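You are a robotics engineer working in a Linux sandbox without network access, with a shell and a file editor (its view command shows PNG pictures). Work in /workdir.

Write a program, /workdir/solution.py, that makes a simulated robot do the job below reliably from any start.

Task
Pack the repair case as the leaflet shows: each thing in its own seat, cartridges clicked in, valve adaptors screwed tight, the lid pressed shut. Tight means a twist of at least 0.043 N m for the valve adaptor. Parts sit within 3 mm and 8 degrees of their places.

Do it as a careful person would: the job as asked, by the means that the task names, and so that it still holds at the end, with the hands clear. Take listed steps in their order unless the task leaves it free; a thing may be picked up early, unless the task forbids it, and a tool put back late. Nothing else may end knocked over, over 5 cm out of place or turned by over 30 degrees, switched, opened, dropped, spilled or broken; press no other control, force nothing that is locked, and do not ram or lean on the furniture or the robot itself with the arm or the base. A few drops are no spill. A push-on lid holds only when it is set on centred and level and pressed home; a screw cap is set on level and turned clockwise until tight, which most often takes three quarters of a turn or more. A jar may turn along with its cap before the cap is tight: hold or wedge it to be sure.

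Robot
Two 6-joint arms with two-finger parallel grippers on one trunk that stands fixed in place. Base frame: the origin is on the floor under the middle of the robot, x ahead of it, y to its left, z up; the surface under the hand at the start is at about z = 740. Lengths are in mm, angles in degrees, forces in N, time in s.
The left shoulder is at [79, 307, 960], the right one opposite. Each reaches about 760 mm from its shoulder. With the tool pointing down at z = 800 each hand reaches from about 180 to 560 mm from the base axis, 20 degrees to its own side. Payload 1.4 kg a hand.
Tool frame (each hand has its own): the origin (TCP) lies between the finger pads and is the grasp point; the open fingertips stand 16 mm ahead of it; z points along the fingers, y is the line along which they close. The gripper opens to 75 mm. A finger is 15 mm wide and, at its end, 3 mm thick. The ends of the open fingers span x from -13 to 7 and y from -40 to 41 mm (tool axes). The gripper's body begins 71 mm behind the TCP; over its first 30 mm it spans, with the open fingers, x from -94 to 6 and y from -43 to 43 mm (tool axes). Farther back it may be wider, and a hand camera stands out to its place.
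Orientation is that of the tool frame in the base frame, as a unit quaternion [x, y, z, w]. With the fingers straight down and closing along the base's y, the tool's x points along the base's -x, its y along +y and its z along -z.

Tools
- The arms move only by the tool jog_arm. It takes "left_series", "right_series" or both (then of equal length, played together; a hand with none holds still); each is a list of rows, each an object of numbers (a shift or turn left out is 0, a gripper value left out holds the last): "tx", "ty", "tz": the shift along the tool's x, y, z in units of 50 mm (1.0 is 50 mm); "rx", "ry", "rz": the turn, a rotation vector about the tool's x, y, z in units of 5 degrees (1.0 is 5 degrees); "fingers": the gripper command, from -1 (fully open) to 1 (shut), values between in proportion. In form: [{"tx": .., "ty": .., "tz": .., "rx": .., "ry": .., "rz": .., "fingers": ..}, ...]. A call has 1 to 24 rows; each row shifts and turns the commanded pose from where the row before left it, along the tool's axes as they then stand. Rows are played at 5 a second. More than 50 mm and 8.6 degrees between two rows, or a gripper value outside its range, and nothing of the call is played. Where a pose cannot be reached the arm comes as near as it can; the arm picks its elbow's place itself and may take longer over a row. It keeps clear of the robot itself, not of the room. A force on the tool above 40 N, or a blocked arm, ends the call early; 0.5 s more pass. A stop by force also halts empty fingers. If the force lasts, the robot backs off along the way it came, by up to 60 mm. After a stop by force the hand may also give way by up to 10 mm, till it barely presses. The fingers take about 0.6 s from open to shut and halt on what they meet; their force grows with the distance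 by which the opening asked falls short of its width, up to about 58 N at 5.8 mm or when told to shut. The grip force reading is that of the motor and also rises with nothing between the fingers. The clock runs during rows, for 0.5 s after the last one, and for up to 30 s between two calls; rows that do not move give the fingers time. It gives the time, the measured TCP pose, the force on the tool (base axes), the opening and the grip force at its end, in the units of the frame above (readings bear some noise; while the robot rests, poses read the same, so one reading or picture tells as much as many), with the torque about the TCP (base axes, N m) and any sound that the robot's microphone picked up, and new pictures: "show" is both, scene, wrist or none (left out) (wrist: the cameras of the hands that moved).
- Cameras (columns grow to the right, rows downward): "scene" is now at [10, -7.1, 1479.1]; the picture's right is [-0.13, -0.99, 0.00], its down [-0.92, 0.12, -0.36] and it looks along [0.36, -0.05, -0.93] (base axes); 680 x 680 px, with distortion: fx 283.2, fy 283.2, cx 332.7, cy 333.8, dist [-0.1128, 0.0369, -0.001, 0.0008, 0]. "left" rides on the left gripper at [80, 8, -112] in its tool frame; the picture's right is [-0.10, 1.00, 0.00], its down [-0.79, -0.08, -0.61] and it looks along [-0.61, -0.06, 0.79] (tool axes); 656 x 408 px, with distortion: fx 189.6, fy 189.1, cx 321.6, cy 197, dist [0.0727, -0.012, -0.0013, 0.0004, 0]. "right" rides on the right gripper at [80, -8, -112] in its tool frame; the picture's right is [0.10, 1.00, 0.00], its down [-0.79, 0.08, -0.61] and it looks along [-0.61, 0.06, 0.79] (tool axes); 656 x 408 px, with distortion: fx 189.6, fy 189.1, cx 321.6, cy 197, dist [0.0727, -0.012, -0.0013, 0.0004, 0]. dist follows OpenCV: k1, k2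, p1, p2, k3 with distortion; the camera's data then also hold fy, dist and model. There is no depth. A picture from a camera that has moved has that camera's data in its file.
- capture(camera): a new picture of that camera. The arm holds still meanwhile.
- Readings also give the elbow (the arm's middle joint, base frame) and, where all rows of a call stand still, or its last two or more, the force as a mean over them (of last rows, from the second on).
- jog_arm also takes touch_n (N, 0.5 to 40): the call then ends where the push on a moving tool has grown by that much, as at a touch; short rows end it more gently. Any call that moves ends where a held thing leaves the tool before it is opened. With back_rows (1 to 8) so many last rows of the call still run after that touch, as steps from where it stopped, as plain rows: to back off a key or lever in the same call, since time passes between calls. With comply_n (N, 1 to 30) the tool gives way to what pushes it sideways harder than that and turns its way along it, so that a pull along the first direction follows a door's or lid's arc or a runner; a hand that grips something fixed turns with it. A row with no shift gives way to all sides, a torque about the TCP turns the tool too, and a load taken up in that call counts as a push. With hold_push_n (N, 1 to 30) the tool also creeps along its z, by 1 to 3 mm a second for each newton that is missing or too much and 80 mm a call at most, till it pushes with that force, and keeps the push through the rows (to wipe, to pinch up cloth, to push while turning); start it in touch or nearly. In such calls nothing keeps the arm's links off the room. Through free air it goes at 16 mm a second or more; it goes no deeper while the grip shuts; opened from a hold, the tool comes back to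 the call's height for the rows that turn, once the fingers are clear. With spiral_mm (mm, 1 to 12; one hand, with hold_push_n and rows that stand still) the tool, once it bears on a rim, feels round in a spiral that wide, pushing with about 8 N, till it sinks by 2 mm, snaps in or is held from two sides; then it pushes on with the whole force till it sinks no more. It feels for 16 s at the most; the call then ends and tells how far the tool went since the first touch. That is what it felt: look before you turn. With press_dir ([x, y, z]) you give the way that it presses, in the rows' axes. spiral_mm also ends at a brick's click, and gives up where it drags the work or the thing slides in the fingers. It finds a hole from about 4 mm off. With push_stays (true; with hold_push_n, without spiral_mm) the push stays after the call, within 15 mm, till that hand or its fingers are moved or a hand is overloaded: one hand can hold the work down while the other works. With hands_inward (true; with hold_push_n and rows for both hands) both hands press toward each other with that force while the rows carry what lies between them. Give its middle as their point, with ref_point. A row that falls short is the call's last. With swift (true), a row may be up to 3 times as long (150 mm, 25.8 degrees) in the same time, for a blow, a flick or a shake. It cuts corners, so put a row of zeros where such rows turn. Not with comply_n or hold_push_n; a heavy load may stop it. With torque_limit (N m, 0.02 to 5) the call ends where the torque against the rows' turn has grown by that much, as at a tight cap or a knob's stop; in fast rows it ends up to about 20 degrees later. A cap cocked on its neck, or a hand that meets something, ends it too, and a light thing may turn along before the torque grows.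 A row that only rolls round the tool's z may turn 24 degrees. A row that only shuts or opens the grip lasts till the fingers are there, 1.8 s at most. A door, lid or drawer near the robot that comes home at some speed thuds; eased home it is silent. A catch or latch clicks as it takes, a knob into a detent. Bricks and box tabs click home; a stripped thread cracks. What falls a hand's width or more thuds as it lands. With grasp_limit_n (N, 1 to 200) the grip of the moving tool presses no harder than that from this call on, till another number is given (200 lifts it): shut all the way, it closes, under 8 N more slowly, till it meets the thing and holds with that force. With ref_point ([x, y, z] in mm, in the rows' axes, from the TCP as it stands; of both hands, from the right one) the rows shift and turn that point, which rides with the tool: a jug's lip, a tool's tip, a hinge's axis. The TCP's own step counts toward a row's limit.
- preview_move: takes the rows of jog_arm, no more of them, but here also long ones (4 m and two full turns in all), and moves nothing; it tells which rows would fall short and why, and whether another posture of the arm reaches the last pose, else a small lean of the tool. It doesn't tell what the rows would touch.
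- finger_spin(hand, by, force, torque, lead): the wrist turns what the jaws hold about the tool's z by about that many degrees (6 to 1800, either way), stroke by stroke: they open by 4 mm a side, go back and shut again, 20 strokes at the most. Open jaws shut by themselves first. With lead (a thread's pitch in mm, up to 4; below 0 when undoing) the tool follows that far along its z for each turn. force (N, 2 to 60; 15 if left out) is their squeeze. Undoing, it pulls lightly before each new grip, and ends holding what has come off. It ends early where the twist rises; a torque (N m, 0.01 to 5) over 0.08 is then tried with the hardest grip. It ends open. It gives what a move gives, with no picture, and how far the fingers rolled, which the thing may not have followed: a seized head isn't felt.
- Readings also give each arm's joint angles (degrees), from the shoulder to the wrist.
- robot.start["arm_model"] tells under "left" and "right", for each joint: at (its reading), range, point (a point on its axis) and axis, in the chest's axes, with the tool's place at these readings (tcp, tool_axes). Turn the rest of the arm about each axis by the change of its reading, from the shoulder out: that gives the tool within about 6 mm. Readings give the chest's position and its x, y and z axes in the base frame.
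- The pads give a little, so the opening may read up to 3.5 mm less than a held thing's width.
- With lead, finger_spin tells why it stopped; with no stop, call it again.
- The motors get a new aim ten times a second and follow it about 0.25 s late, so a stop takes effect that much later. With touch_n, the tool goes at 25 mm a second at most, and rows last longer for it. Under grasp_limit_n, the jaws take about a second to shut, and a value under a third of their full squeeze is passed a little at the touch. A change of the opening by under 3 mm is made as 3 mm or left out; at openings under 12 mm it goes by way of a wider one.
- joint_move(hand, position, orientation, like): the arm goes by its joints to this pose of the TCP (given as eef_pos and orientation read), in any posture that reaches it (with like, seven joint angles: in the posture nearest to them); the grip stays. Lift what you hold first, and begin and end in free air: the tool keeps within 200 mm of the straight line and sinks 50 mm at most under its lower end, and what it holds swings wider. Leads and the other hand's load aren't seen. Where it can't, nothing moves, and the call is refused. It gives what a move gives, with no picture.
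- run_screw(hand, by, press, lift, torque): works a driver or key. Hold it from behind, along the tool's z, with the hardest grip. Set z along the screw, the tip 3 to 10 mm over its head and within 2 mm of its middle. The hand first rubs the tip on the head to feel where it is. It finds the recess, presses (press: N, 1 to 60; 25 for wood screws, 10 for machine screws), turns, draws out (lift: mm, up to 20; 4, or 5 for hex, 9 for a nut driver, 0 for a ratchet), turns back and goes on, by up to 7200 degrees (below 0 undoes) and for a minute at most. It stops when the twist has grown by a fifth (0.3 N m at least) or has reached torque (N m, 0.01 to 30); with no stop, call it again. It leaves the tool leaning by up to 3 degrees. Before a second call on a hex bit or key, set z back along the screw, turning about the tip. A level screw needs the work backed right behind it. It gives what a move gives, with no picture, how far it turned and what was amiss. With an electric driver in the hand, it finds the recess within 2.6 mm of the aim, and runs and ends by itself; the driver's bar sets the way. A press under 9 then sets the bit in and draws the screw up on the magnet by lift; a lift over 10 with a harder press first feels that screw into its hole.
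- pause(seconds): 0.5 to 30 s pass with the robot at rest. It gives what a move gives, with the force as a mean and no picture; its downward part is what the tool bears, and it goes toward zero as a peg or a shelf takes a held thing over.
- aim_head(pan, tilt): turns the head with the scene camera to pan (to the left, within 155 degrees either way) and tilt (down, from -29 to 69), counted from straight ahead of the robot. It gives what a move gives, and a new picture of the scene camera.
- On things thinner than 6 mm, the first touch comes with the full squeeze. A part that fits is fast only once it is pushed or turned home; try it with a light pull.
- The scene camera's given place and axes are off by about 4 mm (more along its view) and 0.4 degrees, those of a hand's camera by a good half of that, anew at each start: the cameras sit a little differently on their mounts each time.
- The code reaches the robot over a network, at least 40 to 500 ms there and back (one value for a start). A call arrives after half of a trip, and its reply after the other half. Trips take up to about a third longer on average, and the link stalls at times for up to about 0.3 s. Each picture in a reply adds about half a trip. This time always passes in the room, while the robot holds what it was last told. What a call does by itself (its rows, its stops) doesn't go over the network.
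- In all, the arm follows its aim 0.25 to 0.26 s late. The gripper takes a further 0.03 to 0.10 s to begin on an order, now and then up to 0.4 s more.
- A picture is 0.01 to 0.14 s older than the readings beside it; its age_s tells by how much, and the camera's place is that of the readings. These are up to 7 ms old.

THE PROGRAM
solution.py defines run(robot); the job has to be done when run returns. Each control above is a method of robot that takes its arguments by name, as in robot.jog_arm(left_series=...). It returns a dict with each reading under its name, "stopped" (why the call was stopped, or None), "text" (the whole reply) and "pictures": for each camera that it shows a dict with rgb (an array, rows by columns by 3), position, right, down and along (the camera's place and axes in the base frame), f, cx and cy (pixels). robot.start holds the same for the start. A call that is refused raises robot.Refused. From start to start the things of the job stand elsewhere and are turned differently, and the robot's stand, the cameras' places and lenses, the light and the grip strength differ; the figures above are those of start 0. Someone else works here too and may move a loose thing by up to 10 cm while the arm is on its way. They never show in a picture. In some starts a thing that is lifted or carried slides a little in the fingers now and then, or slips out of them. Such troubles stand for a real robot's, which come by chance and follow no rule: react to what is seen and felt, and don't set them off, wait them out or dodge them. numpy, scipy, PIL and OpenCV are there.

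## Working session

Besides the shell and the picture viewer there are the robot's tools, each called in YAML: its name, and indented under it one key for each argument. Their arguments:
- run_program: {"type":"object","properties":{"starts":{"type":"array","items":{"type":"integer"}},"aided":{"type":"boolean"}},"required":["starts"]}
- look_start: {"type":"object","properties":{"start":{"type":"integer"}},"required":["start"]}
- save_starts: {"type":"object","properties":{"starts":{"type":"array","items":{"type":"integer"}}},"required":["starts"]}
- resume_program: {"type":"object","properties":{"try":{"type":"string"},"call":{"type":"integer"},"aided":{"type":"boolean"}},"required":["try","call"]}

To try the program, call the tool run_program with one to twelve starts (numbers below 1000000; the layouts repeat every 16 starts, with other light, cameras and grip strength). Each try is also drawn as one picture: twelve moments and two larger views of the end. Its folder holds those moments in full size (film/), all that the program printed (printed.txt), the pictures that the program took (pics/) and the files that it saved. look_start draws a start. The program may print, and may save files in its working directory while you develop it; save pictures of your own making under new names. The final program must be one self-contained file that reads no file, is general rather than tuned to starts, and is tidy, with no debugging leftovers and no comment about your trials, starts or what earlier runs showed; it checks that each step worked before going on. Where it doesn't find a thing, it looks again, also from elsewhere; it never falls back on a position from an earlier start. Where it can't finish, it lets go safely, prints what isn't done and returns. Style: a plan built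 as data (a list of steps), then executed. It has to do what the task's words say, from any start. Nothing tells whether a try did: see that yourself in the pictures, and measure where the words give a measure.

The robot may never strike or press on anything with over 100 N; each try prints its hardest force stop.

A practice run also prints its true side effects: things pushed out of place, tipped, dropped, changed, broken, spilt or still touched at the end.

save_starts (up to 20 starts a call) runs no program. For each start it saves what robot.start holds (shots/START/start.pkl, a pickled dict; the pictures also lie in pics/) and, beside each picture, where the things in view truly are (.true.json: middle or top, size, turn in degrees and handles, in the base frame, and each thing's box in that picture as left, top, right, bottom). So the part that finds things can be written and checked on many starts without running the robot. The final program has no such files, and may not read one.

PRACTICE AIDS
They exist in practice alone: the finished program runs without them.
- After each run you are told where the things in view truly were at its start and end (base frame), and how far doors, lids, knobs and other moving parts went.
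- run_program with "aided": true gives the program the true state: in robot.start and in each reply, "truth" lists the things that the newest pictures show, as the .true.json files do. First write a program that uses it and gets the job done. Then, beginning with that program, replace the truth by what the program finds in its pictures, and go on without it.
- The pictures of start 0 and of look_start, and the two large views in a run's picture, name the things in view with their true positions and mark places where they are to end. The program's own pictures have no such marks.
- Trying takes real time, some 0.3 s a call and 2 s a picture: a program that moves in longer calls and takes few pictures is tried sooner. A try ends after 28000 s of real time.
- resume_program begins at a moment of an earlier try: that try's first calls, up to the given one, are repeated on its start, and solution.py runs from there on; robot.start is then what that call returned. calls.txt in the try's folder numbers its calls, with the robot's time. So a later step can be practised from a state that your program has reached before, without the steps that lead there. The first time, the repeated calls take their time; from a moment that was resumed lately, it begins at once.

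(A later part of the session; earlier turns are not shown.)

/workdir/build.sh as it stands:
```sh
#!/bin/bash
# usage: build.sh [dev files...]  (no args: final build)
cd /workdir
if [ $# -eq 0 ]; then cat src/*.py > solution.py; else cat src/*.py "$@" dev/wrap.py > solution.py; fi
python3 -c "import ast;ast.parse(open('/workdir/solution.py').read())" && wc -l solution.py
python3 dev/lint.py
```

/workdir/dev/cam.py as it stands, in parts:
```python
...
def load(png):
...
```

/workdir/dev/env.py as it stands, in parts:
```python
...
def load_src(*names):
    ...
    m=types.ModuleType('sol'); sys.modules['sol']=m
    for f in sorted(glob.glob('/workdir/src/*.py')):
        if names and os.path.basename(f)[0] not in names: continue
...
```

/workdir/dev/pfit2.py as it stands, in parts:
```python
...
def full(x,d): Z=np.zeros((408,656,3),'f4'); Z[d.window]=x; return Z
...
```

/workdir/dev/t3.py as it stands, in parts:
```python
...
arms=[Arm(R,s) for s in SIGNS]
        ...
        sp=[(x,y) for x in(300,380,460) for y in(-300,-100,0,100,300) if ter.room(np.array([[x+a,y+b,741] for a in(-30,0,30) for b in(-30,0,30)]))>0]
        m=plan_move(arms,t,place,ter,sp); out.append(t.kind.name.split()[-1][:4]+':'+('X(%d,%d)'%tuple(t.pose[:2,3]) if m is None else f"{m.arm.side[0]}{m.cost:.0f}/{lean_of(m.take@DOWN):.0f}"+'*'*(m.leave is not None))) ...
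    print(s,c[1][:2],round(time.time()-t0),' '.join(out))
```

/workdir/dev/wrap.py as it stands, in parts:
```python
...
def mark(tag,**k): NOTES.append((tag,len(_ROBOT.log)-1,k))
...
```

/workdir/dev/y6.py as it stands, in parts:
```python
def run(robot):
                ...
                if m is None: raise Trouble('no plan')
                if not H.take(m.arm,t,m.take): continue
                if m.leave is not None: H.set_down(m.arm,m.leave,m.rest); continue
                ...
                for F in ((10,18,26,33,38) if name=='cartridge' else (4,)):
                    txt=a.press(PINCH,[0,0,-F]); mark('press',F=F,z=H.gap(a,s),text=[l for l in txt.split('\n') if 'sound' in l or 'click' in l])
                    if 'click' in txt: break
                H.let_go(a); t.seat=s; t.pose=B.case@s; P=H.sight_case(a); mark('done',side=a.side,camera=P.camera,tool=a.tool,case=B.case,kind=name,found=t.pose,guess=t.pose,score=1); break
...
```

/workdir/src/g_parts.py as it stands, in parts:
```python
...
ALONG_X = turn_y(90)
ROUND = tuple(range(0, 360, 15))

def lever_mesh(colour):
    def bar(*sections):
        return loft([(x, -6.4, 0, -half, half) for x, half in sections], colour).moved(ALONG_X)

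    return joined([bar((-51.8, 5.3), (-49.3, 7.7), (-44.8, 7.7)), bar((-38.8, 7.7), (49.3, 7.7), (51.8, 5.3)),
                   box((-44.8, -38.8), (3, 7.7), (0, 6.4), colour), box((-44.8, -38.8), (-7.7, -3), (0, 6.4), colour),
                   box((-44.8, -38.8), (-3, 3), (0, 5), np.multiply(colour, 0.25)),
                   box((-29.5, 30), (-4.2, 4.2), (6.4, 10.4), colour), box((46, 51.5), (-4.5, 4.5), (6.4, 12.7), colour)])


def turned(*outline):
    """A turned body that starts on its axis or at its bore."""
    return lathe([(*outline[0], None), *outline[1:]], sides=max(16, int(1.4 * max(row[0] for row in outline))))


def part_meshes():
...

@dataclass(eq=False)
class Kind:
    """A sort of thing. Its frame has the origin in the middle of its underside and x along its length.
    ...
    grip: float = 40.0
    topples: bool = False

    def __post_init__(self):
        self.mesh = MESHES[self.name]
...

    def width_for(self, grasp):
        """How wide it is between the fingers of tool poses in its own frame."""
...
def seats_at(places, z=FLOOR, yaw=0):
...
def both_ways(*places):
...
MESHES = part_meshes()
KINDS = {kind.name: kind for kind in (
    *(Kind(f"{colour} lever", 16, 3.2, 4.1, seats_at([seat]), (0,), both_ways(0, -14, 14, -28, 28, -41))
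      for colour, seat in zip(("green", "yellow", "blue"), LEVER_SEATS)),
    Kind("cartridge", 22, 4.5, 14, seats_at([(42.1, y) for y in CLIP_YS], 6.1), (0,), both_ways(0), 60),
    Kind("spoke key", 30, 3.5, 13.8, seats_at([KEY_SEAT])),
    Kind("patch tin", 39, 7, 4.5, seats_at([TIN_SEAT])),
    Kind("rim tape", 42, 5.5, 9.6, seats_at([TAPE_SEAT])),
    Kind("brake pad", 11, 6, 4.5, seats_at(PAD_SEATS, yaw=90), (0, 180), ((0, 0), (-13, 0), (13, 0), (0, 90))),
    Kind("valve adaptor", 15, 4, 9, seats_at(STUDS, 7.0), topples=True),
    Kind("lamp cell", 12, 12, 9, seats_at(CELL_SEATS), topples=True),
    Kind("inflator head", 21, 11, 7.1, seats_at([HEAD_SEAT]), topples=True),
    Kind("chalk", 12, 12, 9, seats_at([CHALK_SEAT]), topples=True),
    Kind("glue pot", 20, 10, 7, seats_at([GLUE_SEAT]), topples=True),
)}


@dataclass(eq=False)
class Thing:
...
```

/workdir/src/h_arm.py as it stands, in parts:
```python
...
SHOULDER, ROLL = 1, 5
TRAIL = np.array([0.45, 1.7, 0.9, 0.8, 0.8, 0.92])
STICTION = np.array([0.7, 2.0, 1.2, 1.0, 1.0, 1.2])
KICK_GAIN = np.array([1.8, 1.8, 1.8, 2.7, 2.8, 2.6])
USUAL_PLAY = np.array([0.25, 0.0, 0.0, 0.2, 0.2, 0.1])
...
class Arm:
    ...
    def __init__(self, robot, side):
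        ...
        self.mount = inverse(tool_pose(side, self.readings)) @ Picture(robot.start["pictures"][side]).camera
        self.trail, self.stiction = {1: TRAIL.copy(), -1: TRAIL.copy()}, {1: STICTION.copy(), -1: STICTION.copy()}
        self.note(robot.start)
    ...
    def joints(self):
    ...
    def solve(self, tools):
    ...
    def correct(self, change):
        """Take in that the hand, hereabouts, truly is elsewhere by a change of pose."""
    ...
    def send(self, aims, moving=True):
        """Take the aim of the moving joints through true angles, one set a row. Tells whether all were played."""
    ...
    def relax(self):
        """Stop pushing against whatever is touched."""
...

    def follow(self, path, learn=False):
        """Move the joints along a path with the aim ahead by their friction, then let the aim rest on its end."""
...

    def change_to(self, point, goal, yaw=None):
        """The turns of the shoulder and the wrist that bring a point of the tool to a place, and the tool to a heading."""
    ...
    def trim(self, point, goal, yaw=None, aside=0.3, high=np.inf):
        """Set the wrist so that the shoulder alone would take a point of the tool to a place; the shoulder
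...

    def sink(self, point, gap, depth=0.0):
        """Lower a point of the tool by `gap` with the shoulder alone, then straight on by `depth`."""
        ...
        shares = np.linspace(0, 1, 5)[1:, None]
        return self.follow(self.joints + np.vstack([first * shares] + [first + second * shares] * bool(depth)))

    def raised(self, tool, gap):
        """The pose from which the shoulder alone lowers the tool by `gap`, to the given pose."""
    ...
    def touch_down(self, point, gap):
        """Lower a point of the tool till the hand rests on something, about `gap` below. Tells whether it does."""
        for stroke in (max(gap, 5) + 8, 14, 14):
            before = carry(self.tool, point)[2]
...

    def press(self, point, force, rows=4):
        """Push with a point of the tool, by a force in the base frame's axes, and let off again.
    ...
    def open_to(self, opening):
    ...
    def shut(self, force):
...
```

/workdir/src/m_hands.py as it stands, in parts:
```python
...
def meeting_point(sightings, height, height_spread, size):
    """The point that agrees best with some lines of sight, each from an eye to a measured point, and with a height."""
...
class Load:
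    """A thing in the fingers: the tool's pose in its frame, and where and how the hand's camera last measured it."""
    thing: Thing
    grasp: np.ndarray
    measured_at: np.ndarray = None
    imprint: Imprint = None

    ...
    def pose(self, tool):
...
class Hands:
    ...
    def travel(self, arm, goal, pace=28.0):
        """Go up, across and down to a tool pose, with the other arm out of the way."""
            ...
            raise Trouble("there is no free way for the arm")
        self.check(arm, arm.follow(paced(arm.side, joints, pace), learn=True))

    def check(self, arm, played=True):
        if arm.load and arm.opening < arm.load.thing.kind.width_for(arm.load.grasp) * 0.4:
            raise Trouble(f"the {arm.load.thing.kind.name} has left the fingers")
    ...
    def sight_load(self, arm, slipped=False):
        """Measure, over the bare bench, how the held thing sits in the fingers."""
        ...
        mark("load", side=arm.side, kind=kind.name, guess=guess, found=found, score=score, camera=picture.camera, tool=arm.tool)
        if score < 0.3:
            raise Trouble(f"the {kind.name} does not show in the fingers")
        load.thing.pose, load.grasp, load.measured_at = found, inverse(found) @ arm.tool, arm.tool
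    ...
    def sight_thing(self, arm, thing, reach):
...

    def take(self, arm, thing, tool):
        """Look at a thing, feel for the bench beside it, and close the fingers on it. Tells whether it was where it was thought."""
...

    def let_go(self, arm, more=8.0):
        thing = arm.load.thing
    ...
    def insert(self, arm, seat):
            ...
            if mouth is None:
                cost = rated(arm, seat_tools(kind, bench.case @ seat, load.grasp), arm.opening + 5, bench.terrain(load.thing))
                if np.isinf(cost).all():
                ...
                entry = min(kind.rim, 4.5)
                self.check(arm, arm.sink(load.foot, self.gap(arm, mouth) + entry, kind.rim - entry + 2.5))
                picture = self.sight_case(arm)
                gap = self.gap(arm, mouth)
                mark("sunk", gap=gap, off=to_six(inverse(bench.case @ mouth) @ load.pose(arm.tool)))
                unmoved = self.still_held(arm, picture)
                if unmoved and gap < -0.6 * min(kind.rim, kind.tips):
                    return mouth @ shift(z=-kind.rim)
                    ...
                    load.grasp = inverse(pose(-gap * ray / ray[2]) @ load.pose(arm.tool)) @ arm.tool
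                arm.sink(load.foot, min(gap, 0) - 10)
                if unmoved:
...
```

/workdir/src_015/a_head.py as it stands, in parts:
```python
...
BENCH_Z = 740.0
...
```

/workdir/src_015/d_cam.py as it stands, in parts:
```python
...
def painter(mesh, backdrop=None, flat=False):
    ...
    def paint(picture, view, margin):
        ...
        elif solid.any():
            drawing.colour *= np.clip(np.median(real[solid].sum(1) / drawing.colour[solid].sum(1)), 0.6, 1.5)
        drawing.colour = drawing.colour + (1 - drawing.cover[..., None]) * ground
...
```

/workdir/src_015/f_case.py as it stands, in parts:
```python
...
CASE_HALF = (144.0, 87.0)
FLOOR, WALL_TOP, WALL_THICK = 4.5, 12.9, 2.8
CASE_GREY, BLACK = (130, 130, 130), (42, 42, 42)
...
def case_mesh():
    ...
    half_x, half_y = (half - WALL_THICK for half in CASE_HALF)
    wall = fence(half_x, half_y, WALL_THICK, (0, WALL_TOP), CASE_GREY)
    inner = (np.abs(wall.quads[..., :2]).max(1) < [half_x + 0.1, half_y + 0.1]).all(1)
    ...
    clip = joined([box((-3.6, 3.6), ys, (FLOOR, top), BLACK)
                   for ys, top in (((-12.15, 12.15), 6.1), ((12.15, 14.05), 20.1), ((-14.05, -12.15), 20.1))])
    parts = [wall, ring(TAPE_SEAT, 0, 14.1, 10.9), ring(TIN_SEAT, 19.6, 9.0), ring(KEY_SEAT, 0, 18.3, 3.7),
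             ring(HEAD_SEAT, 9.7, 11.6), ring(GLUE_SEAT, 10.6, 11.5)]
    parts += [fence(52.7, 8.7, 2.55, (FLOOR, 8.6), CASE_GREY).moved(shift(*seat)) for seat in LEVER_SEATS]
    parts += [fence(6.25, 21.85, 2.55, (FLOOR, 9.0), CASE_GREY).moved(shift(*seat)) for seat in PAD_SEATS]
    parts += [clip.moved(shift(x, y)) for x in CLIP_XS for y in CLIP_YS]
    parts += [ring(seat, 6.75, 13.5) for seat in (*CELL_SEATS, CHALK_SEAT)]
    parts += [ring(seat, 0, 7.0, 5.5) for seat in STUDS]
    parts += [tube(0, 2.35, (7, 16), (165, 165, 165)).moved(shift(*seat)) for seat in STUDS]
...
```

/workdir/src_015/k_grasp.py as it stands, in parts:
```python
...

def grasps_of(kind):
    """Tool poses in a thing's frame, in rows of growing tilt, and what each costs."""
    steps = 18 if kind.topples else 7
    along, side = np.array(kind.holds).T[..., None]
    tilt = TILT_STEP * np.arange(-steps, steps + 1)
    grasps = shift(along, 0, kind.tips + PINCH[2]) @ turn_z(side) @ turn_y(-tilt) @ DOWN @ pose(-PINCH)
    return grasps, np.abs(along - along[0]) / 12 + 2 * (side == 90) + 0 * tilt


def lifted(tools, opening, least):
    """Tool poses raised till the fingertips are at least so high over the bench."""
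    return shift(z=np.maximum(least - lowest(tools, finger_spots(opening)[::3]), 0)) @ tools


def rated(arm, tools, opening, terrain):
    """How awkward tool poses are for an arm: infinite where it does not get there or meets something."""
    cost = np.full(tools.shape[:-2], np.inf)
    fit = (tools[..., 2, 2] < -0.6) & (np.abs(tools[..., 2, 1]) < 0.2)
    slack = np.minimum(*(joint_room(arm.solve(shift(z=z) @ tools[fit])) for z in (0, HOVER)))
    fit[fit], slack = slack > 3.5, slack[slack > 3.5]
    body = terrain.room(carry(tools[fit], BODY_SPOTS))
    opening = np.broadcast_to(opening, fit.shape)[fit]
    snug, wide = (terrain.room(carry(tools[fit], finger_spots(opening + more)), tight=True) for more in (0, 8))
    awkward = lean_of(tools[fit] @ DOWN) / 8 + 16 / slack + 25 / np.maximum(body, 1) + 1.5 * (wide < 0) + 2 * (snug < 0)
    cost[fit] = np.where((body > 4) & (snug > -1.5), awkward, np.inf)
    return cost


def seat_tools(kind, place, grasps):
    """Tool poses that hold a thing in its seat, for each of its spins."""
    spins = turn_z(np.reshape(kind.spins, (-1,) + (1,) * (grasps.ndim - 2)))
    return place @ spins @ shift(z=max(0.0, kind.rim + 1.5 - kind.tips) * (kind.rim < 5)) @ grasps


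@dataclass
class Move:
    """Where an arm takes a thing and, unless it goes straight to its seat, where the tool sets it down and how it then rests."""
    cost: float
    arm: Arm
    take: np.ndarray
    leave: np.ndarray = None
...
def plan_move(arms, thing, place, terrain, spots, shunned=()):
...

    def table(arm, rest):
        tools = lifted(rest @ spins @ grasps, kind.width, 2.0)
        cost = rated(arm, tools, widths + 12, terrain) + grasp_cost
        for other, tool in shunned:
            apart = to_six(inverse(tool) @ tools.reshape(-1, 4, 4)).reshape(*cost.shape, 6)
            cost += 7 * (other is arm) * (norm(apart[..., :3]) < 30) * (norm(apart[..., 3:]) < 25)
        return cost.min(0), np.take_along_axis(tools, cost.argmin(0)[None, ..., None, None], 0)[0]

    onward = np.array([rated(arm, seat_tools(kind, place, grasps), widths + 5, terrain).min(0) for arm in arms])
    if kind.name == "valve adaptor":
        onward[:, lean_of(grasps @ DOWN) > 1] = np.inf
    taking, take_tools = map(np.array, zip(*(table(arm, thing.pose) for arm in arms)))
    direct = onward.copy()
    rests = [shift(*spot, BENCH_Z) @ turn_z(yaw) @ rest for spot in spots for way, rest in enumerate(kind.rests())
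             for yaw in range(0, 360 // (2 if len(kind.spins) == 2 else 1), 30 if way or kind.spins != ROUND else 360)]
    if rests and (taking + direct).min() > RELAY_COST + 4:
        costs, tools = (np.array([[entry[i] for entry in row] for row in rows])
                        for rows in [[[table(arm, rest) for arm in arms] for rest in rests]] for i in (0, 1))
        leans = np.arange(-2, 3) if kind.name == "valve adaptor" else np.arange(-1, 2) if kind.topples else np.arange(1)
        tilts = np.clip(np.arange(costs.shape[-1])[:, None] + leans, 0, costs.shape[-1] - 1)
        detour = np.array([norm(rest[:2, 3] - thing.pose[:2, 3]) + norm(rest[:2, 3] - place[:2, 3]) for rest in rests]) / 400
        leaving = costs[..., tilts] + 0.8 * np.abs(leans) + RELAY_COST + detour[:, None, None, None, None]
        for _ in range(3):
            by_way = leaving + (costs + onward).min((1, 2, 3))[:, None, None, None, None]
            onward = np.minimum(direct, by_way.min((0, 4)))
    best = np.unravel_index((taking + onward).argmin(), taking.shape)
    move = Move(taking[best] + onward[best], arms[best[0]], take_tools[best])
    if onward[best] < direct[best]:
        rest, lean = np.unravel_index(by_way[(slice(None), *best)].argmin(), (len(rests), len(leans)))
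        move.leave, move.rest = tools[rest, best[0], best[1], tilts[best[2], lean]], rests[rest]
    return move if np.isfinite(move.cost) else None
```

```bash
cd /workdir; python3 - <<'EOF'
def edit(f,*pairs):
    s=open('/workdir/src/'+f).read()
    for a,b in pairs:
        if isinstance(a,tuple):
            i=s.index(a[0]); j=s.index(a[1],i); s=s[:i]+b+s[j:]
        else:
            assert s.count(a)==1,(f,a,s.count(a)); s=s.replace(a,b)
    open('/workdir/src/'+f,'w').write(s)
import inspect
open('/workdir/dev/ed.py','w').write('''def edit(f,*pairs):
    f=f if f[0]=='/' else '/workdir/src/'+f
    s=open(f).read()
    for a,b in pairs:
        if isinstance(a,tuple):
            i=s.index(a[0]); j=s.index(a[1],i) if a[1] else len(s); s=s[:i]+b+s[j:]
        else:
            assert s.count(a)==1,(f,a,s.count(a)); s=s.replace(a,b)
    open(f,'w').write(s)
''')
edit('f_case.py',("4.5, 12.9, 2.8","6.0, 14.4, 2.8"),("(0, WALL_TOP), CASE_GREY)","(1.5, WALL_TOP), CASE_GREY)"),
 ("6.1), ((12.15, 14.05), 20.1), ((-14.05, -12.15), 20.1))","7.6), ((12.15, 14.05), 21.6), ((-14.05, -12.15), 21.6))"),
 ("0, 14.1, 10.9), ring(TIN_SEAT, 19.6, 9.0), ring(KEY_SEAT, 0, 18.3, 3.7)","0, 15.6, 10.9), ring(TIN_SEAT, 19.6, 10.5), ring(KEY_SEAT, 0, 19.8, 3.7)"),
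 ("9.7, 11.6), ring(GLUE_SEAT, 10.6, 11.5)","9.7, 13.1), ring(GLUE_SEAT, 10.6, 13.0)"),("(FLOOR, 8.6)","(FLOOR, 10.1)"),("(FLOOR, 9.0)","(FLOOR, 10.5)"),
 ("6.75, 13.5)","6.75, 15.0)"),("ring(seat, 0, 7.0, 5.5)","ring(seat, 0, 8.5, 5.5)"),("(7, 16)","(8.5, 17.5)"))
edit('g_parts.py',(("def lever_mesh","def turned"),'''def lever_mesh(colour):
    def bar(*sections):
        return loft([(x, -7, 0, -half, half) for x, half in sections], colour).moved(ALONG_X)

    def ridge(start, end, half, top):
        return loft([(7, start, end, -half, half), (top - 1, start, end, -half, half),
                     (top, start + 0.8, end - 0.8, 0.8 - half, half - 0.8)], colour)

    hole = lathe([(4.7, 7, None), (3.3, 7, colour), (3.3, 0, np.multiply(colour, 0.45))], 12).moved(shift(-41.9))
    return joined([bar((-51.8, 5.8), (-49.2, 7.8), (-45.2, 7.8)), bar((-38.6, 7.8), (45.5, 7.8), (51.8, 4.7)), hole,
                   *(box((-45.2, -38.6), ys, (0, 7), colour) for ys in ((3.3, 7.8), (-7.8, -3.3))),
                   ridge(-29, 29.7, 4.5, 11.7), ridge(45.2, 52, 4.8, 11.7)])


'''),
 (("KINDS = {","@dataclass(eq=False)\nclass Thing"),'''KINDS = {kind.name: kind for kind in (
    *(Kind(f"{colour} lever", 16, 9.5, 4.1, seats_at([seat]), (0,), both_ways(0, -10, 10, -20, 20), ribbed=True)
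      for colour, seat in zip(("green", "yellow", "blue"), LEVER_SEATS)),
    Kind("cartridge", 22, 4.5, 14, seats_at([(42.1, y) for y in CLIP_YS], 7.6), (0,), ((-2.5, 0), (2.5, 180)), 60),
    Kind("spoke key", 30, 4, 13.8, seats_at([KEY_SEAT])),
    Kind("patch tin", 39, 7, 4.5, seats_at([TIN_SEAT])),
    Kind("rim tape", 42, 5, 9.6, seats_at([TAPE_SEAT]), grip=10),
    Kind("brake pad", 11, 6.5, 4.5, seats_at(PAD_SEATS, yaw=90), (0, 180), ((0, 0), (-13, 0), (13, 0), (0, 90))),
    Kind("valve adaptor", 15, 3.5, 9, seats_at(STUDS, 8.5), topples=True),
    Kind("lamp cell", 12, 12, 9, seats_at(CELL_SEATS), topples=True),
    Kind("inflator head", 21, 10.5, 7.1, seats_at([HEAD_SEAT]), topples=True),
    Kind("chalk", 12, 12, 9, seats_at([CHALK_SEAT]), grip=30, topples=True),
    Kind("glue pot", 20, 10, 7, seats_at([GLUE_SEAT]), grip=30, topples=True),
)}


'''),("    topples: bool = False\n","    topples: bool = False\n    ribbed: bool = False\n"))
edit('d_cam.py',("0.6, 1.5)","0.45, 1.5)"))
edit('h_arm.py',("STICTION = np.array([0.7, 2.0, 1.2, 1.0, 1.0, 1.2])\n",""),("[1.8, 1.8, 1.8, 2.7","[1.5, 1.5, 1.5, 2.7"),
 ("self.trail, self.stiction = {1: TRAIL.copy(), -1: TRAIL.copy()}, {1: STICTION.copy(), -1: STICTION.copy()}","self.trail = {1: TRAIL, -1: TRAIL}"),
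 (("    def follow(","    def change_to("),'''    def friction(self, joints, ways):
        """How far the aim has to run ahead of joints that move the given ways. The shoulder's friction grows with the reach."""
        lead = np.where(ways > 0, self.trail[1], self.trail[-1])
        lead[..., SHOULDER] *= norm((tool_pose(self.side, joints) @ [-44, 0, -120, 1])[..., :2] - arm_base(self.side)[:2]) / 440
        return lead

    def learn(self, ways, short):
        for way, trail in self.trail.items():
            self.trail[way] = np.clip(trail + 0.35 * np.clip(short, -0.9, 0.9) * (ways == way), 0.3 * TRAIL, 2 * TRAIL)

    def follow(self, path, firmly=False):
        """Move the joints along a path with the aim ahead by their friction, then let the aim rest on its end.

        Firmly, the shoulder ends with a push of some newtons on what may be in the way.
        """
        path = np.asarray(path)
        steps = np.diff(np.vstack([self.joints, path]), axis=0)
        ways = np.sign(steps) * (np.abs(steps) > 0.004)
        ends, lead = path + ways * self.play / 2, ways * self.friction(path, ways)
        last = ends[-1] + lead[-1] * (1 + firmly * np.eye(6)[SHOULDER])
        if not self.send([*(ends + lead), last, last, ends[-1]], ways.any(0)):
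            return False
        if not firmly:
            moved = np.abs(steps[-5:].sum(0)) > 0.5
            self.learn(ways[-1] * moved, (path[-1] - self.joints) * ways[-1] * 0.7)
        return True

    def glide(self, goal, pace=4.0):
        """Move the tool straight to a pose, by about `pace` mm a row."""
        start = self.tool
        whole = to_six(inverse(start) @ goal)
        count = max(5, math.ceil(max(norm(whole[:3]), 4 * norm(whole[3:])) / pace))
        shares = np.linspace(0, 1, count + 1)[1:]
        return self.follow(self.solve(np.array([between(start, goal, share * (1.6 - 0.6 * share)) for share in shares])))

    def nudge(self, change):
        """Turn some joints by a little, each with a short kick that frees it from its friction."""
        def kick(size):
            return np.minimum(KICK_GAIN * size, size + 1.6)

        ways, before = np.sign(change), self.readings
        wanted = np.abs(change + self.slack + ways * self.play / 2)
        self.send(before + self.offsets + ways * [self.friction(before, ways) + 0.22 + kick(wanted), wanted], ways != 0)
        self.learn(ways, kick(wanted) - kick(ways * (self.readings - before)))

'''),
 ("def sink(self, point, gap, depth=0.0):","def sink(self, point, gap, depth=0.0, firmly=False):"),("* bool(depth)))","* bool(depth)), firmly)"),
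 (("        for stroke in (max(gap","    def press("),'''        for stroke in (max(gap, 0) + 4, 10, 10):
            before = carry(self.tool, point)[2]
            self.sink(point, stroke, firmly=True)
            if before - carry(self.tool, point)[2] < stroke - 1:
                self.relax()
                return True
        return False

'''))
edit('k_grasp.py',(("def grasps_of","@dataclass\nclass Move"),'''def grasps_of(kind):
    """Tool poses in a thing's frame, in rows of growing tilt, and what each costs."""
    steps = 18 if kind.topples else 7
    along, side = np.array(kind.holds).T[..., None]
    tilt = TILT_STEP * np.arange(-steps, steps + 1)
    grasps = shift(along) @ turn_z(side) @ turn_y(-tilt) @ DOWN @ pose(-PINCH)
    tips = carry(grasps, FINGER_SPOTS)[..., 2].min(-1)
    height = np.where(np.abs(tilt) < 55, kind.tips - tips, kind.tips + 5)
    return shift(z=height) @ grasps, np.abs(along) / 12 + 2 * (side == 90) + 0 * tilt


def grounded(tools, opening):
    """Tool poses raised or lowered till the fingertips touch the bench."""
    return shift(z=-lowest(tools, finger_spots(opening))) @ tools


def rated(arm, tools, opening, terrain, leeway=0.0):
    """How awkward tool poses are for an arm, for rough and for fine work: infinite where it does not get there or meets something.

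    A stretched arm trembles.
    """
    cost = np.full((2, *tools.shape[:-2]), np.inf)
    fit = (tools[..., 2, 2] < -0.6) & (np.abs(tools[..., 2, 1]) < 0.2)
    slack = np.minimum(*(joint_room(arm.solve(shift(z=z) @ tools[fit])) for z in (0, HOVER))) + leeway
    fit[fit], slack = slack > 3.5, slack[slack > 3.5]
    body, elbow = terrain.room(carry(tools[fit], BODY_SPOTS)) + leeway, arm.solve(tools[fit])[:, 2]
    opening = np.broadcast_to(opening, fit.shape)[fit]
    snug, wide = (terrain.room(carry(tools[fit], finger_spots(opening + more)), tight=True) + 0.5 for more in (0, 8))
    rough = lean_of(tools[fit] @ DOWN) / 12 + 16 / slack + 25 / np.maximum(body, 2) + 1.5 * (wide < 0) - np.minimum(snug, 0)
    rough = np.where((body > 2) & (snug > -1.5 - 3 * leeway), rough + (np.maximum(52 - elbow, 0) / 12) ** 2, np.inf)
    cost[:, fit] = rough, rough + (np.maximum(62 - elbow, 0) / 6) ** 2
    return cost


def seat_costs(arm, kind, place, grasps, terrain, leeway=0.0):
    """How awkward it is to hold a thing in its seat, for each of its spins."""
    tools = place @ turn_z(np.reshape(kind.spins, (-1,) + (1,) * (grasps.ndim - 2))) @ grasps
    lean = lean_of(tools @ DOWN)
    cost = rated(arm, tools, kind.width_for(grasps) + 5, terrain, leeway)[1] + (lean / 14) ** 2
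    return np.where((kind.name == "valve adaptor") & (lean > 1 + 2 * leeway), np.inf, cost)


'''),
 (("    def table(arm","\n\n\n" ),'''    def table(arm, rest):
        tools = grounded(rest @ spins @ grasps, kind.width)
        cost = rated(arm, tools, widths + 12, terrain) + grasp_cost
        for other, tool in shunned:
            apart = to_six(inverse(tool) @ tools.reshape(-1, 4, 4)).reshape(*cost.shape[1:], 6)
            cost += 7 * (other is arm) * (norm(apart[..., :3]) < 30) * (norm(apart[..., 3:]) < 25)
        return cost.min(1), cost.argmin(1)

    def tables(rest):
        return map(np.array, zip(*(table(arm, rest) for arm in arms)))

    seating = np.array([seat_costs(arm, kind, place, grasps, terrain).min(0) for arm in arms])
    onward = np.stack([np.full_like(seating, np.inf), seating], 1)
    taking, take_spins = tables(thing.pose)
    rests = [shift(*spot, BENCH_Z) @ turn_z(yaw) @ rest for spot in spots for way, rest in enumerate(kind.rests())
             for yaw in range(0, 360 // (2 if len(kind.spins) == 2 else 1), 30 if way or kind.spins != ROUND else 360)]
    if rests and (taking + onward).min() > seating.min() + RELAY_COST + 3:
        costs, rest_spins = map(np.array, zip(*map(tables, rests)))
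        leans = np.arange(-2, 3) if kind.name == "valve adaptor" else np.arange(-1, 2) if kind.topples else np.arange(1)
        tilts = np.clip(np.arange(costs.shape[-1])[:, None] + leans, 0, costs.shape[-1] - 1)
        detour = np.array([norm(rest[:2, 3] - thing.pose[:2, 3]) + norm(rest[:2, 3] - place[:2, 3]) for rest in rests]) / 400
        leaving = costs[:, :, 0][..., tilts] + 0.8 * np.abs(leans) + RELAY_COST + detour[:, None, None, None, None]
        for _ in range(3):
            by_way = leaving + (costs + onward).min((1, 2, 3, 4))[:, None, None, None, None]
            onward[:, 0] = by_way.min((0, 4))
    total = taking + onward
    if np.isinf(total.min()):
        return None
    which, direct, hold, tilt = best = np.unravel_index(total.argmin(), total.shape)
    move = Move(total[best], arms[which], thing.pose @ spins[take_spins[best], 0, 0] @ grasps[hold, tilt])
    if not direct:
        rest, lean = np.unravel_index(by_way[:, which, hold, tilt].argmin(), (len(rests), len(leans)))
        tilt, move.rest = tilts[tilt, lean], rests[rest]
        move.leave = move.rest @ spins[rest_spins[rest, which, 0, hold, tilt], 0, 0] @ grasps[hold, tilt]
    return move'''))
edit('m_hands.py',("    grasp: np.ndarray\n    measured_at","    grasp: np.ndarray\n    opening: float\n    measured_at"),
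 (", learn=True))","))"),("arm.load.thing.kind.width_for(arm.load.grasp) * 0.4","0.6 * arm.load.opening"),
 ("        if score < 0.3:\n","        if score < 0.3 and not slipped:\n            found = guess\n        elif score < 0.3:\n"),
 (("    def take(","    def let_go("),'''    def take(self, arm, thing, tool, finely):
        """Look at a thing, feel for the bench beside it, and close the fingers on it: finely at the height that its seat
        asks for, else down at the bench. Tells whether it was where it was thought."""
        kind, grasp, before = thing.kind, inverse(thing.pose) @ tool, thing.pose
        terrain, width, low = self.bench.terrain(thing), float(kind.width_for(grasp)), grounded(tool, kind.width)
        opening = next((width + more for more in (30, 22, 16) if terrain.room(carry(low, finger_spots(width + more + 8)), True) > -1),
                       width + 12)
        arm.open_to(opening)
        self.travel(arm, shift(z=HOVER) @ low)
        sightings = [self.sight_thing(arm, thing, 40)]
        change = to_six(inverse(before) @ thing.pose)
        if norm(change[:3]) > 25 or norm(change[3:]) > 12:
            return False
        self.check(arm, arm.glide(arm.raised(grounded(thing.pose @ grasp, opening), 11), 5))
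        if not arm.touch_down(PINCH, lowest(arm.tool, finger_spots(arm.opening))):
            raise Trouble("the fingers did not find the bench")
        rise = np.array([0, 0, -lowest(arm.tool, finger_spots(arm.opening))])
        arm.correct(pose(rise))
        sightings = [(eye + rise, point + rise) for eye, point in sightings]
        thing.pose = pose(meeting_point(sightings, thing.centre[2], 0.4, kind.size.max()) - thing.centre) @ thing.pose
        mark("touch", rise=rise[2], side=arm.side, elbow=arm.joints[2], lean=lean_of(arm.tool @ DOWN), finely=finely)
        sightings.append(self.sight_thing(arm, thing, 8))
        centre = meeting_point(sightings, thing.centre[2], 0.4, kind.size.max())
        arm.correct(shift(z=thing.centre[2] - centre[2]))
        thing.pose = shift(*(centre - thing.centre)[:2]) @ thing.pose
        tool = thing.pose @ grasp if finely else grounded(thing.pose @ grasp, opening)
        if finely:
            arm.trim(PINCH, carry(tool, PINCH), yaw_of(tool, 1), aside=0.7, high=1.3)
            if kind.ribbed:
                width = 8.0
                arm.open_to(12.5)
                arm.touch_down(PINCH, 2.5)
        elif norm((carry(arm.tool, PINCH) - carry(tool, PINCH))[:2]) > 2.5:
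            arm.sink(PINCH, -10)
            arm.trim(PINCH, carry(tool, PINCH), yaw_of(tool, 1), aside=1.5)
            arm.touch_down(PINCH, lowest(arm.tool, finger_spots(arm.opening)))
        arm.shut(kind.grip)
        self.hold(arm, thing, width)
        if finely:
            self.sight_load(arm)
        return True

    def hold(self, arm, thing, width):
        """Note that the fingers have drawn a thing to their middle and squared it, and lift it."""
        kind, heading, pinch = thing.kind, yaw_of(arm.tool, 1), carry(arm.tool, PINCH)
        mark("shut", opening=arm.opening, off=(inverse(thing.pose) @ arm.tool @ pose(PINCH))[:2, 3], tips=lowest(arm.tool, finger_spots(arm.opening)))
        if not 0.4 * width < arm.opening < width + 3:
            arm.open_to(kind.width + 20)
            raise Trouble(f"the fingers missed the {kind.name}")
        if kind.spins != ROUND or lean_of(thing.pose) > 45:
            heading -= wrapped(heading - yaw_of(thing.pose, 1), 90)
        squaring = cv2.Rodrigues(np.cross(turn_z(heading)[:3, 0], arm.tool[:3, 1]))[0]
        squared = pose(pinch, squaring) @ pose(-pinch) @ thing.pose
        aside = carry(inverse(arm.tool) @ squared, kind.centre)[1]
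        arm.load, thing.seat = Load(thing, inverse(squared) @ arm.tool @ shift(y=aside), arm.opening), None
        above = shift(z=32) @ arm.tool
        self.check(arm, arm.sink(PINCH, -9) and arm.glide(above))

'''),
 ("cost = rated(arm, seat_tools(kind, bench.case @ seat, load.grasp), arm.opening + 5, bench.terrain(load.thing))","cost = seat_costs(arm, kind, bench.case @ seat, load.grasp, bench.terrain(load.thing), leeway=2.5)"),
 ("kind.rim - entry + 2.5))","kind.rim - entry + 1, firmly=True))"),
 ("gap < -0.6 * min(kind.rim, kind.tips)","gap < -0.6 * kind.rim"),("min(gap, 0) - 10)","min(gap, 0) - 11)"),
 ('mark("sunk", gap=gap,','mark("sunk", elbow=arm.joints[2], lean=lean_of(arm.tool @ DOWN), gap=gap,'))
edit('/workdir/dev/y6.py',("H.take(m.arm,t,m.take)","H.take(m.arm,t,m.take,m.leave is None)"),("if 'click' in txt: break","if 'heard' in txt: break"),("if 'sound' in l or 'click' in l","if 'heard' in l"))
EOF
./build.sh dev/ysetup.py dev/y6.py; cd dev; python3 - <<'EOF'
from ed import edit
edit('/workdir/dev/t3.py',("{lean_of(m.take@DOWN):.0f}\"","{lean_of(m.take@DOWN):.0f}/{m.arm.solve(m.take)[2]:.0f}\""))
EOF
timeout 550 python3 t3.py
```

```text
1599 solution.py
0 [453.0, -204.0] 7 leve:l10/0/124* leve:l11/0/62* leve:l17/30/46* cart:r2/0/100 cart:r4/8/65 key:l15/23/47* tin:r2/0/63 tape:l15/38/64 pad:r2/0/68 pad:l10/0/88* adap:r1/0/123 cell:r2/0/99 cell:r12/30/55 head:r1/0/109 chal:l11/0/74* pot:r1/0/130
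1 [485.0, -157.0] 2 leve:l11/0/100* leve:l12/8/54* leve:X(776,146) cart:r2/0/77 cart:r2/0/107 key:l20/45/53* tin:l10/0/116* tape:r8/23/59 pad:r10/23/67 pad:r26/45/45* adap:r2/0/121 cell:l2/0/94 cell:l5/8/54 head:r2/0/112 chal:l11/30/141 pot:r8/23/66
2 [435.0, -79.0] 9 leve:l3/8/94 leve:l12/30/58 leve:X(784,196) cart:r2/0/106 cart:r19/30/35* key:l8/23/63 tin:l2/0/65 tape:l1/0/90 pad:l10/15/111 pad:l10/0/111* adap:r18/45/145* cell:l11/0/99* head:l11/0/45* chal:l10/0/125* pot:l19/45/54*
3 [434.0, -34.0] 2 leve:l13/15/128* leve:l11/23/52 leve:l17/38/58 cart:r2/0/115 cart:r3/8/140 key:l8/23/97 tin:r12/30/85 tape:l10/0/118* pad:l7/15/126 pad:l6/15/113 adap:r10/0/121* cell:l2/0/143 cell:l2/0/98 head:l2/0/71 chal:l5/15/74 pot:l3/0/120
4 [612.0, -37.0] 5 leve:X(421,313) leve:X(538,456) leve:l25/0/45* cart:r27/0/109* cart:l46/45/51 key:r30/45/109 tin:r22/45/88 tape:l36/30/45* pad:r36/53/55 pad:l44/23/53* adap:X(330,-420) cell:l6/8/102 cell:l8/23/97 head:l16/38/112 chal:l20/45/117 pot:X(788,327)
5 [490.0, -100.0] 7 leve:r12/30/58 leve:l20/8/41* leve:l25/45/77 cart:r4/0/99 cart:r2/0/63 key:l9/23/57 tin:l4/8/119 tape:l2/0/63 pad:l11/0/80* pad:l38/53/50* adap:r20/30/88* cell:l11/0/105* head:l10/0/58* chal:r2/0/66 pot:r1/0/106
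6 [431.0, 4.0] 3 leve:l2/0/145 leve:l2/0/74 leve:l9/23/60 cart:r12/23/146 cart:r18/0/83* key:l3/0/122 tin:l2/0/97 tape:l1/0/113 pad:l9/23/127 pad:l13/30/72 adap:X(330,-420) cell:l17/38/58 cell:l12/30/55 head:l11/30/101 chal:l16/38/130 pot:l12/30/104
7 [326.0, 82.0] 3 leve:l2/0/127 leve:l1/0/74 leve:l3/0/86 cart:r3/0/141 cart:r15/23/149* key:l1/0/85 tin:l1/0/83 tape:l1/0/133 pad:l7/15/138 pad:l1/0/124 adap:r1/0/121 cell:l2/0/140 cell:l2/0/62 head:l1/0/107 chal:X(175,9) pot:l19/37/126*
8 [436.0, -111.0] 7 leve:l9/23/147 leve:l13/0/73* leve:l23/30/43* cart:r2/0/121 cart:r2/0/123 key:r1/0/122 tin:l2/0/111 tape:l2/0/93 pad:r1/0/84 pad:l10/23/88 adap:r1/0/121 cell:l10/0/131* cell:l10/0/82* head:r2/0/68 chal:l10/0/104* pot:l10/0/121*
9 [462.0, -219.0] 4 leve:l10/0/98* leve:l11/0/57* leve:X(697,137) cart:r2/0/111 cart:r2/0/95 key:r1/0/133 tin:r1/0/95 tape:l8/23/60 pad:r4/8/61 pad:l21/38/54* adap:r1/0/123 cell:l11/0/122* cell:r2/0/66 head:r7/8/55 chal:r10/23/54 pot:r2/0/73
10 [353.0, -64.0] 3 leve:l2/0/142 leve:l2/0/107 leve:l11/0/47* cart:r2/0/129 cart:r6/8/131 key:l2/0/63 tin:l1/0/119 tape:l8/23/130 pad:l25/37/125* pad:l4/8/126 adap:r1/0/121 cell:r12/30/58 cell:l15/38/68 head:r2/0/61 chal:l8/23/131 pot:l4/0/78
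11 [380.0, -153.0] 3 leve:l6/8/145 leve:l6/15/104 leve:r6/8/52 cart:r2/0/146 cart:r2/0/117 key:r1/0/114 tin:l2/0/73 tape:l2/0/61 pad:r2/0/68 pad:l12/0/95* adap:r1/0/121 cell:r1/0/73 cell:l12/0/58* head:l12/0/104* chal:l16/23/56* pot:r1/0/93
12 [440.0, -100.0] 10 leve:l5/8/133 leve:l13/0/95* leve:l12/30/82 cart:r3/0/129 cart:r3/0/93 key:l8/23/65 tin:r12/30/59 tape:l8/23/59 pad:r2/0/60 pad:l10/0/58* adap:r1/0/121 cell:l11/0/60* cell:l11/0/53* head:r3/0/56 chal:r17/38/59 pot:l10/0/77*
13 [390.0, -100.0] 5 leve:l2/0/124 leve:l3/8/87 leve:l5/15/91 cart:r2/0/112 cart:r3/0/135 key:l2/0/107 tin:l5/8/57 tape:r2/0/59 pad:l7/15/116 pad:l20/38/51 adap:r1/0/121 cell:l12/0/125* cell:r11/30/64 head:r1/0/115 chal:r12/30/57 pot:r2/0/73
14 [567.0, -117.0] 4 leve:l36/0/74* leve:X(636,312) leve:X(692,219) cart:r3/0/104 cart:r10/15/94 key:l22/0/95* tin:r11/30/71 tape:r11/30/118 pad:l22/0/108* pad:l26/15/54* adap:X(330,-420) cell:r6/8/59 cell:r8/23/75 head:l15/38/111 chal:l19/38/111 pot:l23/45/113
15 [484.0, -116.0] 4 leve:l11/0/80* leve:l11/0/75* leve:l20/38/40* cart:r2/0/126 cart:r2/0/93 key:r4/0/61 tin:l10/0/120* tape:r9/23/55 pad:l15/0/133* pad:r26/38/47 adap:r3/0/121 cell:l3/0/59 cell:l17/38/51* head:r6/15/130 chal:l11/30/114 pot:r11/23/55Traceback (most recent call last):
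  File "<stdin>", line 260, in <module>
  File "<stdin>", line 2, in edit
FileNotFoundError: [Errno 2] No such file or directory: '/workdir/src//workdir/dev/y6.py'
```

```bash
cd /workdir && ls && wc -l src/*.py && cat dev/y6.py && cat dev/ed.py && cat dev/ysetup.py
```

```text
build.sh
dev
pics
runs
shots
solution.py
src
src_015
start0
truths.txt
v
  101 src/a_head.py
   79 src/b_mesh.py
   66 src/c_kin.py
  139 src/d_cam.py
  135 src/e_match.py
   84 src/f_case.py
  123 src/g_parts.py
  222 src/h_arm.py
   70 src/i_room.py
   61 src/j_calibrate.py
  103 src/k_grasp.py
   46 src/l_bench.py
  305 src/m_hands.py
 1534 total

def run(robot):
    H=aided_setup(robot); B=H.bench
    for name in ['blue lever','yellow lever','cartridge','spoke key','patch tin','rim tape','brake pad','lamp cell','inflator head','chalk','glue pot']:
        k=KINDS[name]; t=min([t for t in B.things if t.kind is k and t.seat is None],key=lambda t:t.pose[0,3]); seat=k.seats[0]; mark('begin',kind=name)
        try:
            for it in range(4):
                ter=B.terrain(t); m=plan_move(H.arms,t,B.case@seat,ter,B.free_spots(t,ter,(B.case@seat)[:3,3]))
                if m is None: raise Trouble('no plan')
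                if not H.take(m.arm,t,m.take): continue
                if m.leave is not None: H.set_down(m.arm,m.leave,m.rest); continue
                s=H.insert(m.arm,seat); a=m.arm
                for F in ((10,18,26,33,38) if name=='cartridge' else (4,)):
                    txt=a.press(PINCH,[0,0,-F]); mark('press',F=F,z=H.gap(a,s),text=[l for l in txt.split('\n') if 'sound' in l or 'click' in l])
                    if 'click' in txt: break
                H.let_go(a); t.seat=s; t.pose=B.case@s; P=H.sight_case(a); mark('done',side=a.side,camera=P.camera,tool=a.tool,case=B.case,kind=name,found=t.pose,guess=t.pose,score=1); break
        except Trouble as e:
            print(name,e); mark('trouble',why=str(e))
            for a in H.arms:
                if a.load:
                    try:
                        if a.load.measured_at is None: raise Trouble('')
                        H.set_down(a,a.load.measured_at,t.kind.rests()[0])
                    except Trouble: H.let_go(a)
    for a in H.arms: H.park(a)
    robot.aim_head(pan=0,tilt=60)
def edit(f,*pairs):
    f=f if f[0]=='/' else '/workdir/src/'+f
    s=open(f).read()
    for a,b in pairs:
        if isinstance(a,tuple):
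            i=s.index(a[0]); j=s.index(a[1],i) if a[1] else len(s); s=s[:i]+b+s[j:]
        else:
            assert s.count(a)==1,(f,a,s.count(a)); s=s.replace(a,b)
    open(f,'w').write(s)
np.set_printoptions(linewidth=200,suppress=True,precision=1)
NM={'rim tape':'rim tape','patch tin':'patch tin','round spoke key':'spoke key','brake pad':'brake pad','marking chalk':'chalk','glue pot':'glue pot','inflator head':'inflator head','lamp cell':'lamp cell','gas cartridge':'cartridge','valve adaptor':'valve adaptor'}
def aided_setup(robot):
    H=Hands(robot); B=H.bench
    for a in H.arms: H.park(a)
    r=robot.aim_head(pan=0,tilt=60); T=r['truth']; P=Picture(r['pictures']['scene'])
    B.fixtures[:,max(int(t['centre'][0]) for t in T)+100+70:]=255; B.firm[400:1500,400:700]=True
    for t in T:
        F=shift(*t['centre'][:2],740)@turn_z(t['yaw']); n=t['name']
        if 'repair' in n: B.case=F
        elif 'lever' in n:
            c=sample(P.rgb,P.pixels(P.view_of(F)[None,:3,3]))[0]; B.things.append(Thing(KINDS[('yellow','green','blue')[c.argmax()]+' lever'],F))
        elif n in NM:
            k=KINDS[NM[n]]; B.things.append(Thing(k,F@turn_z(90*('pad' in n))@k.rests()[-1 if 'adaptor' in n else 0]))
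        else: stamp(B.fixtures,box((-140,140),(-84,84),(0,62),BLACK,50).moved(F),MAP_CORNER,base=740)
    H.calibrate()
    return H
```

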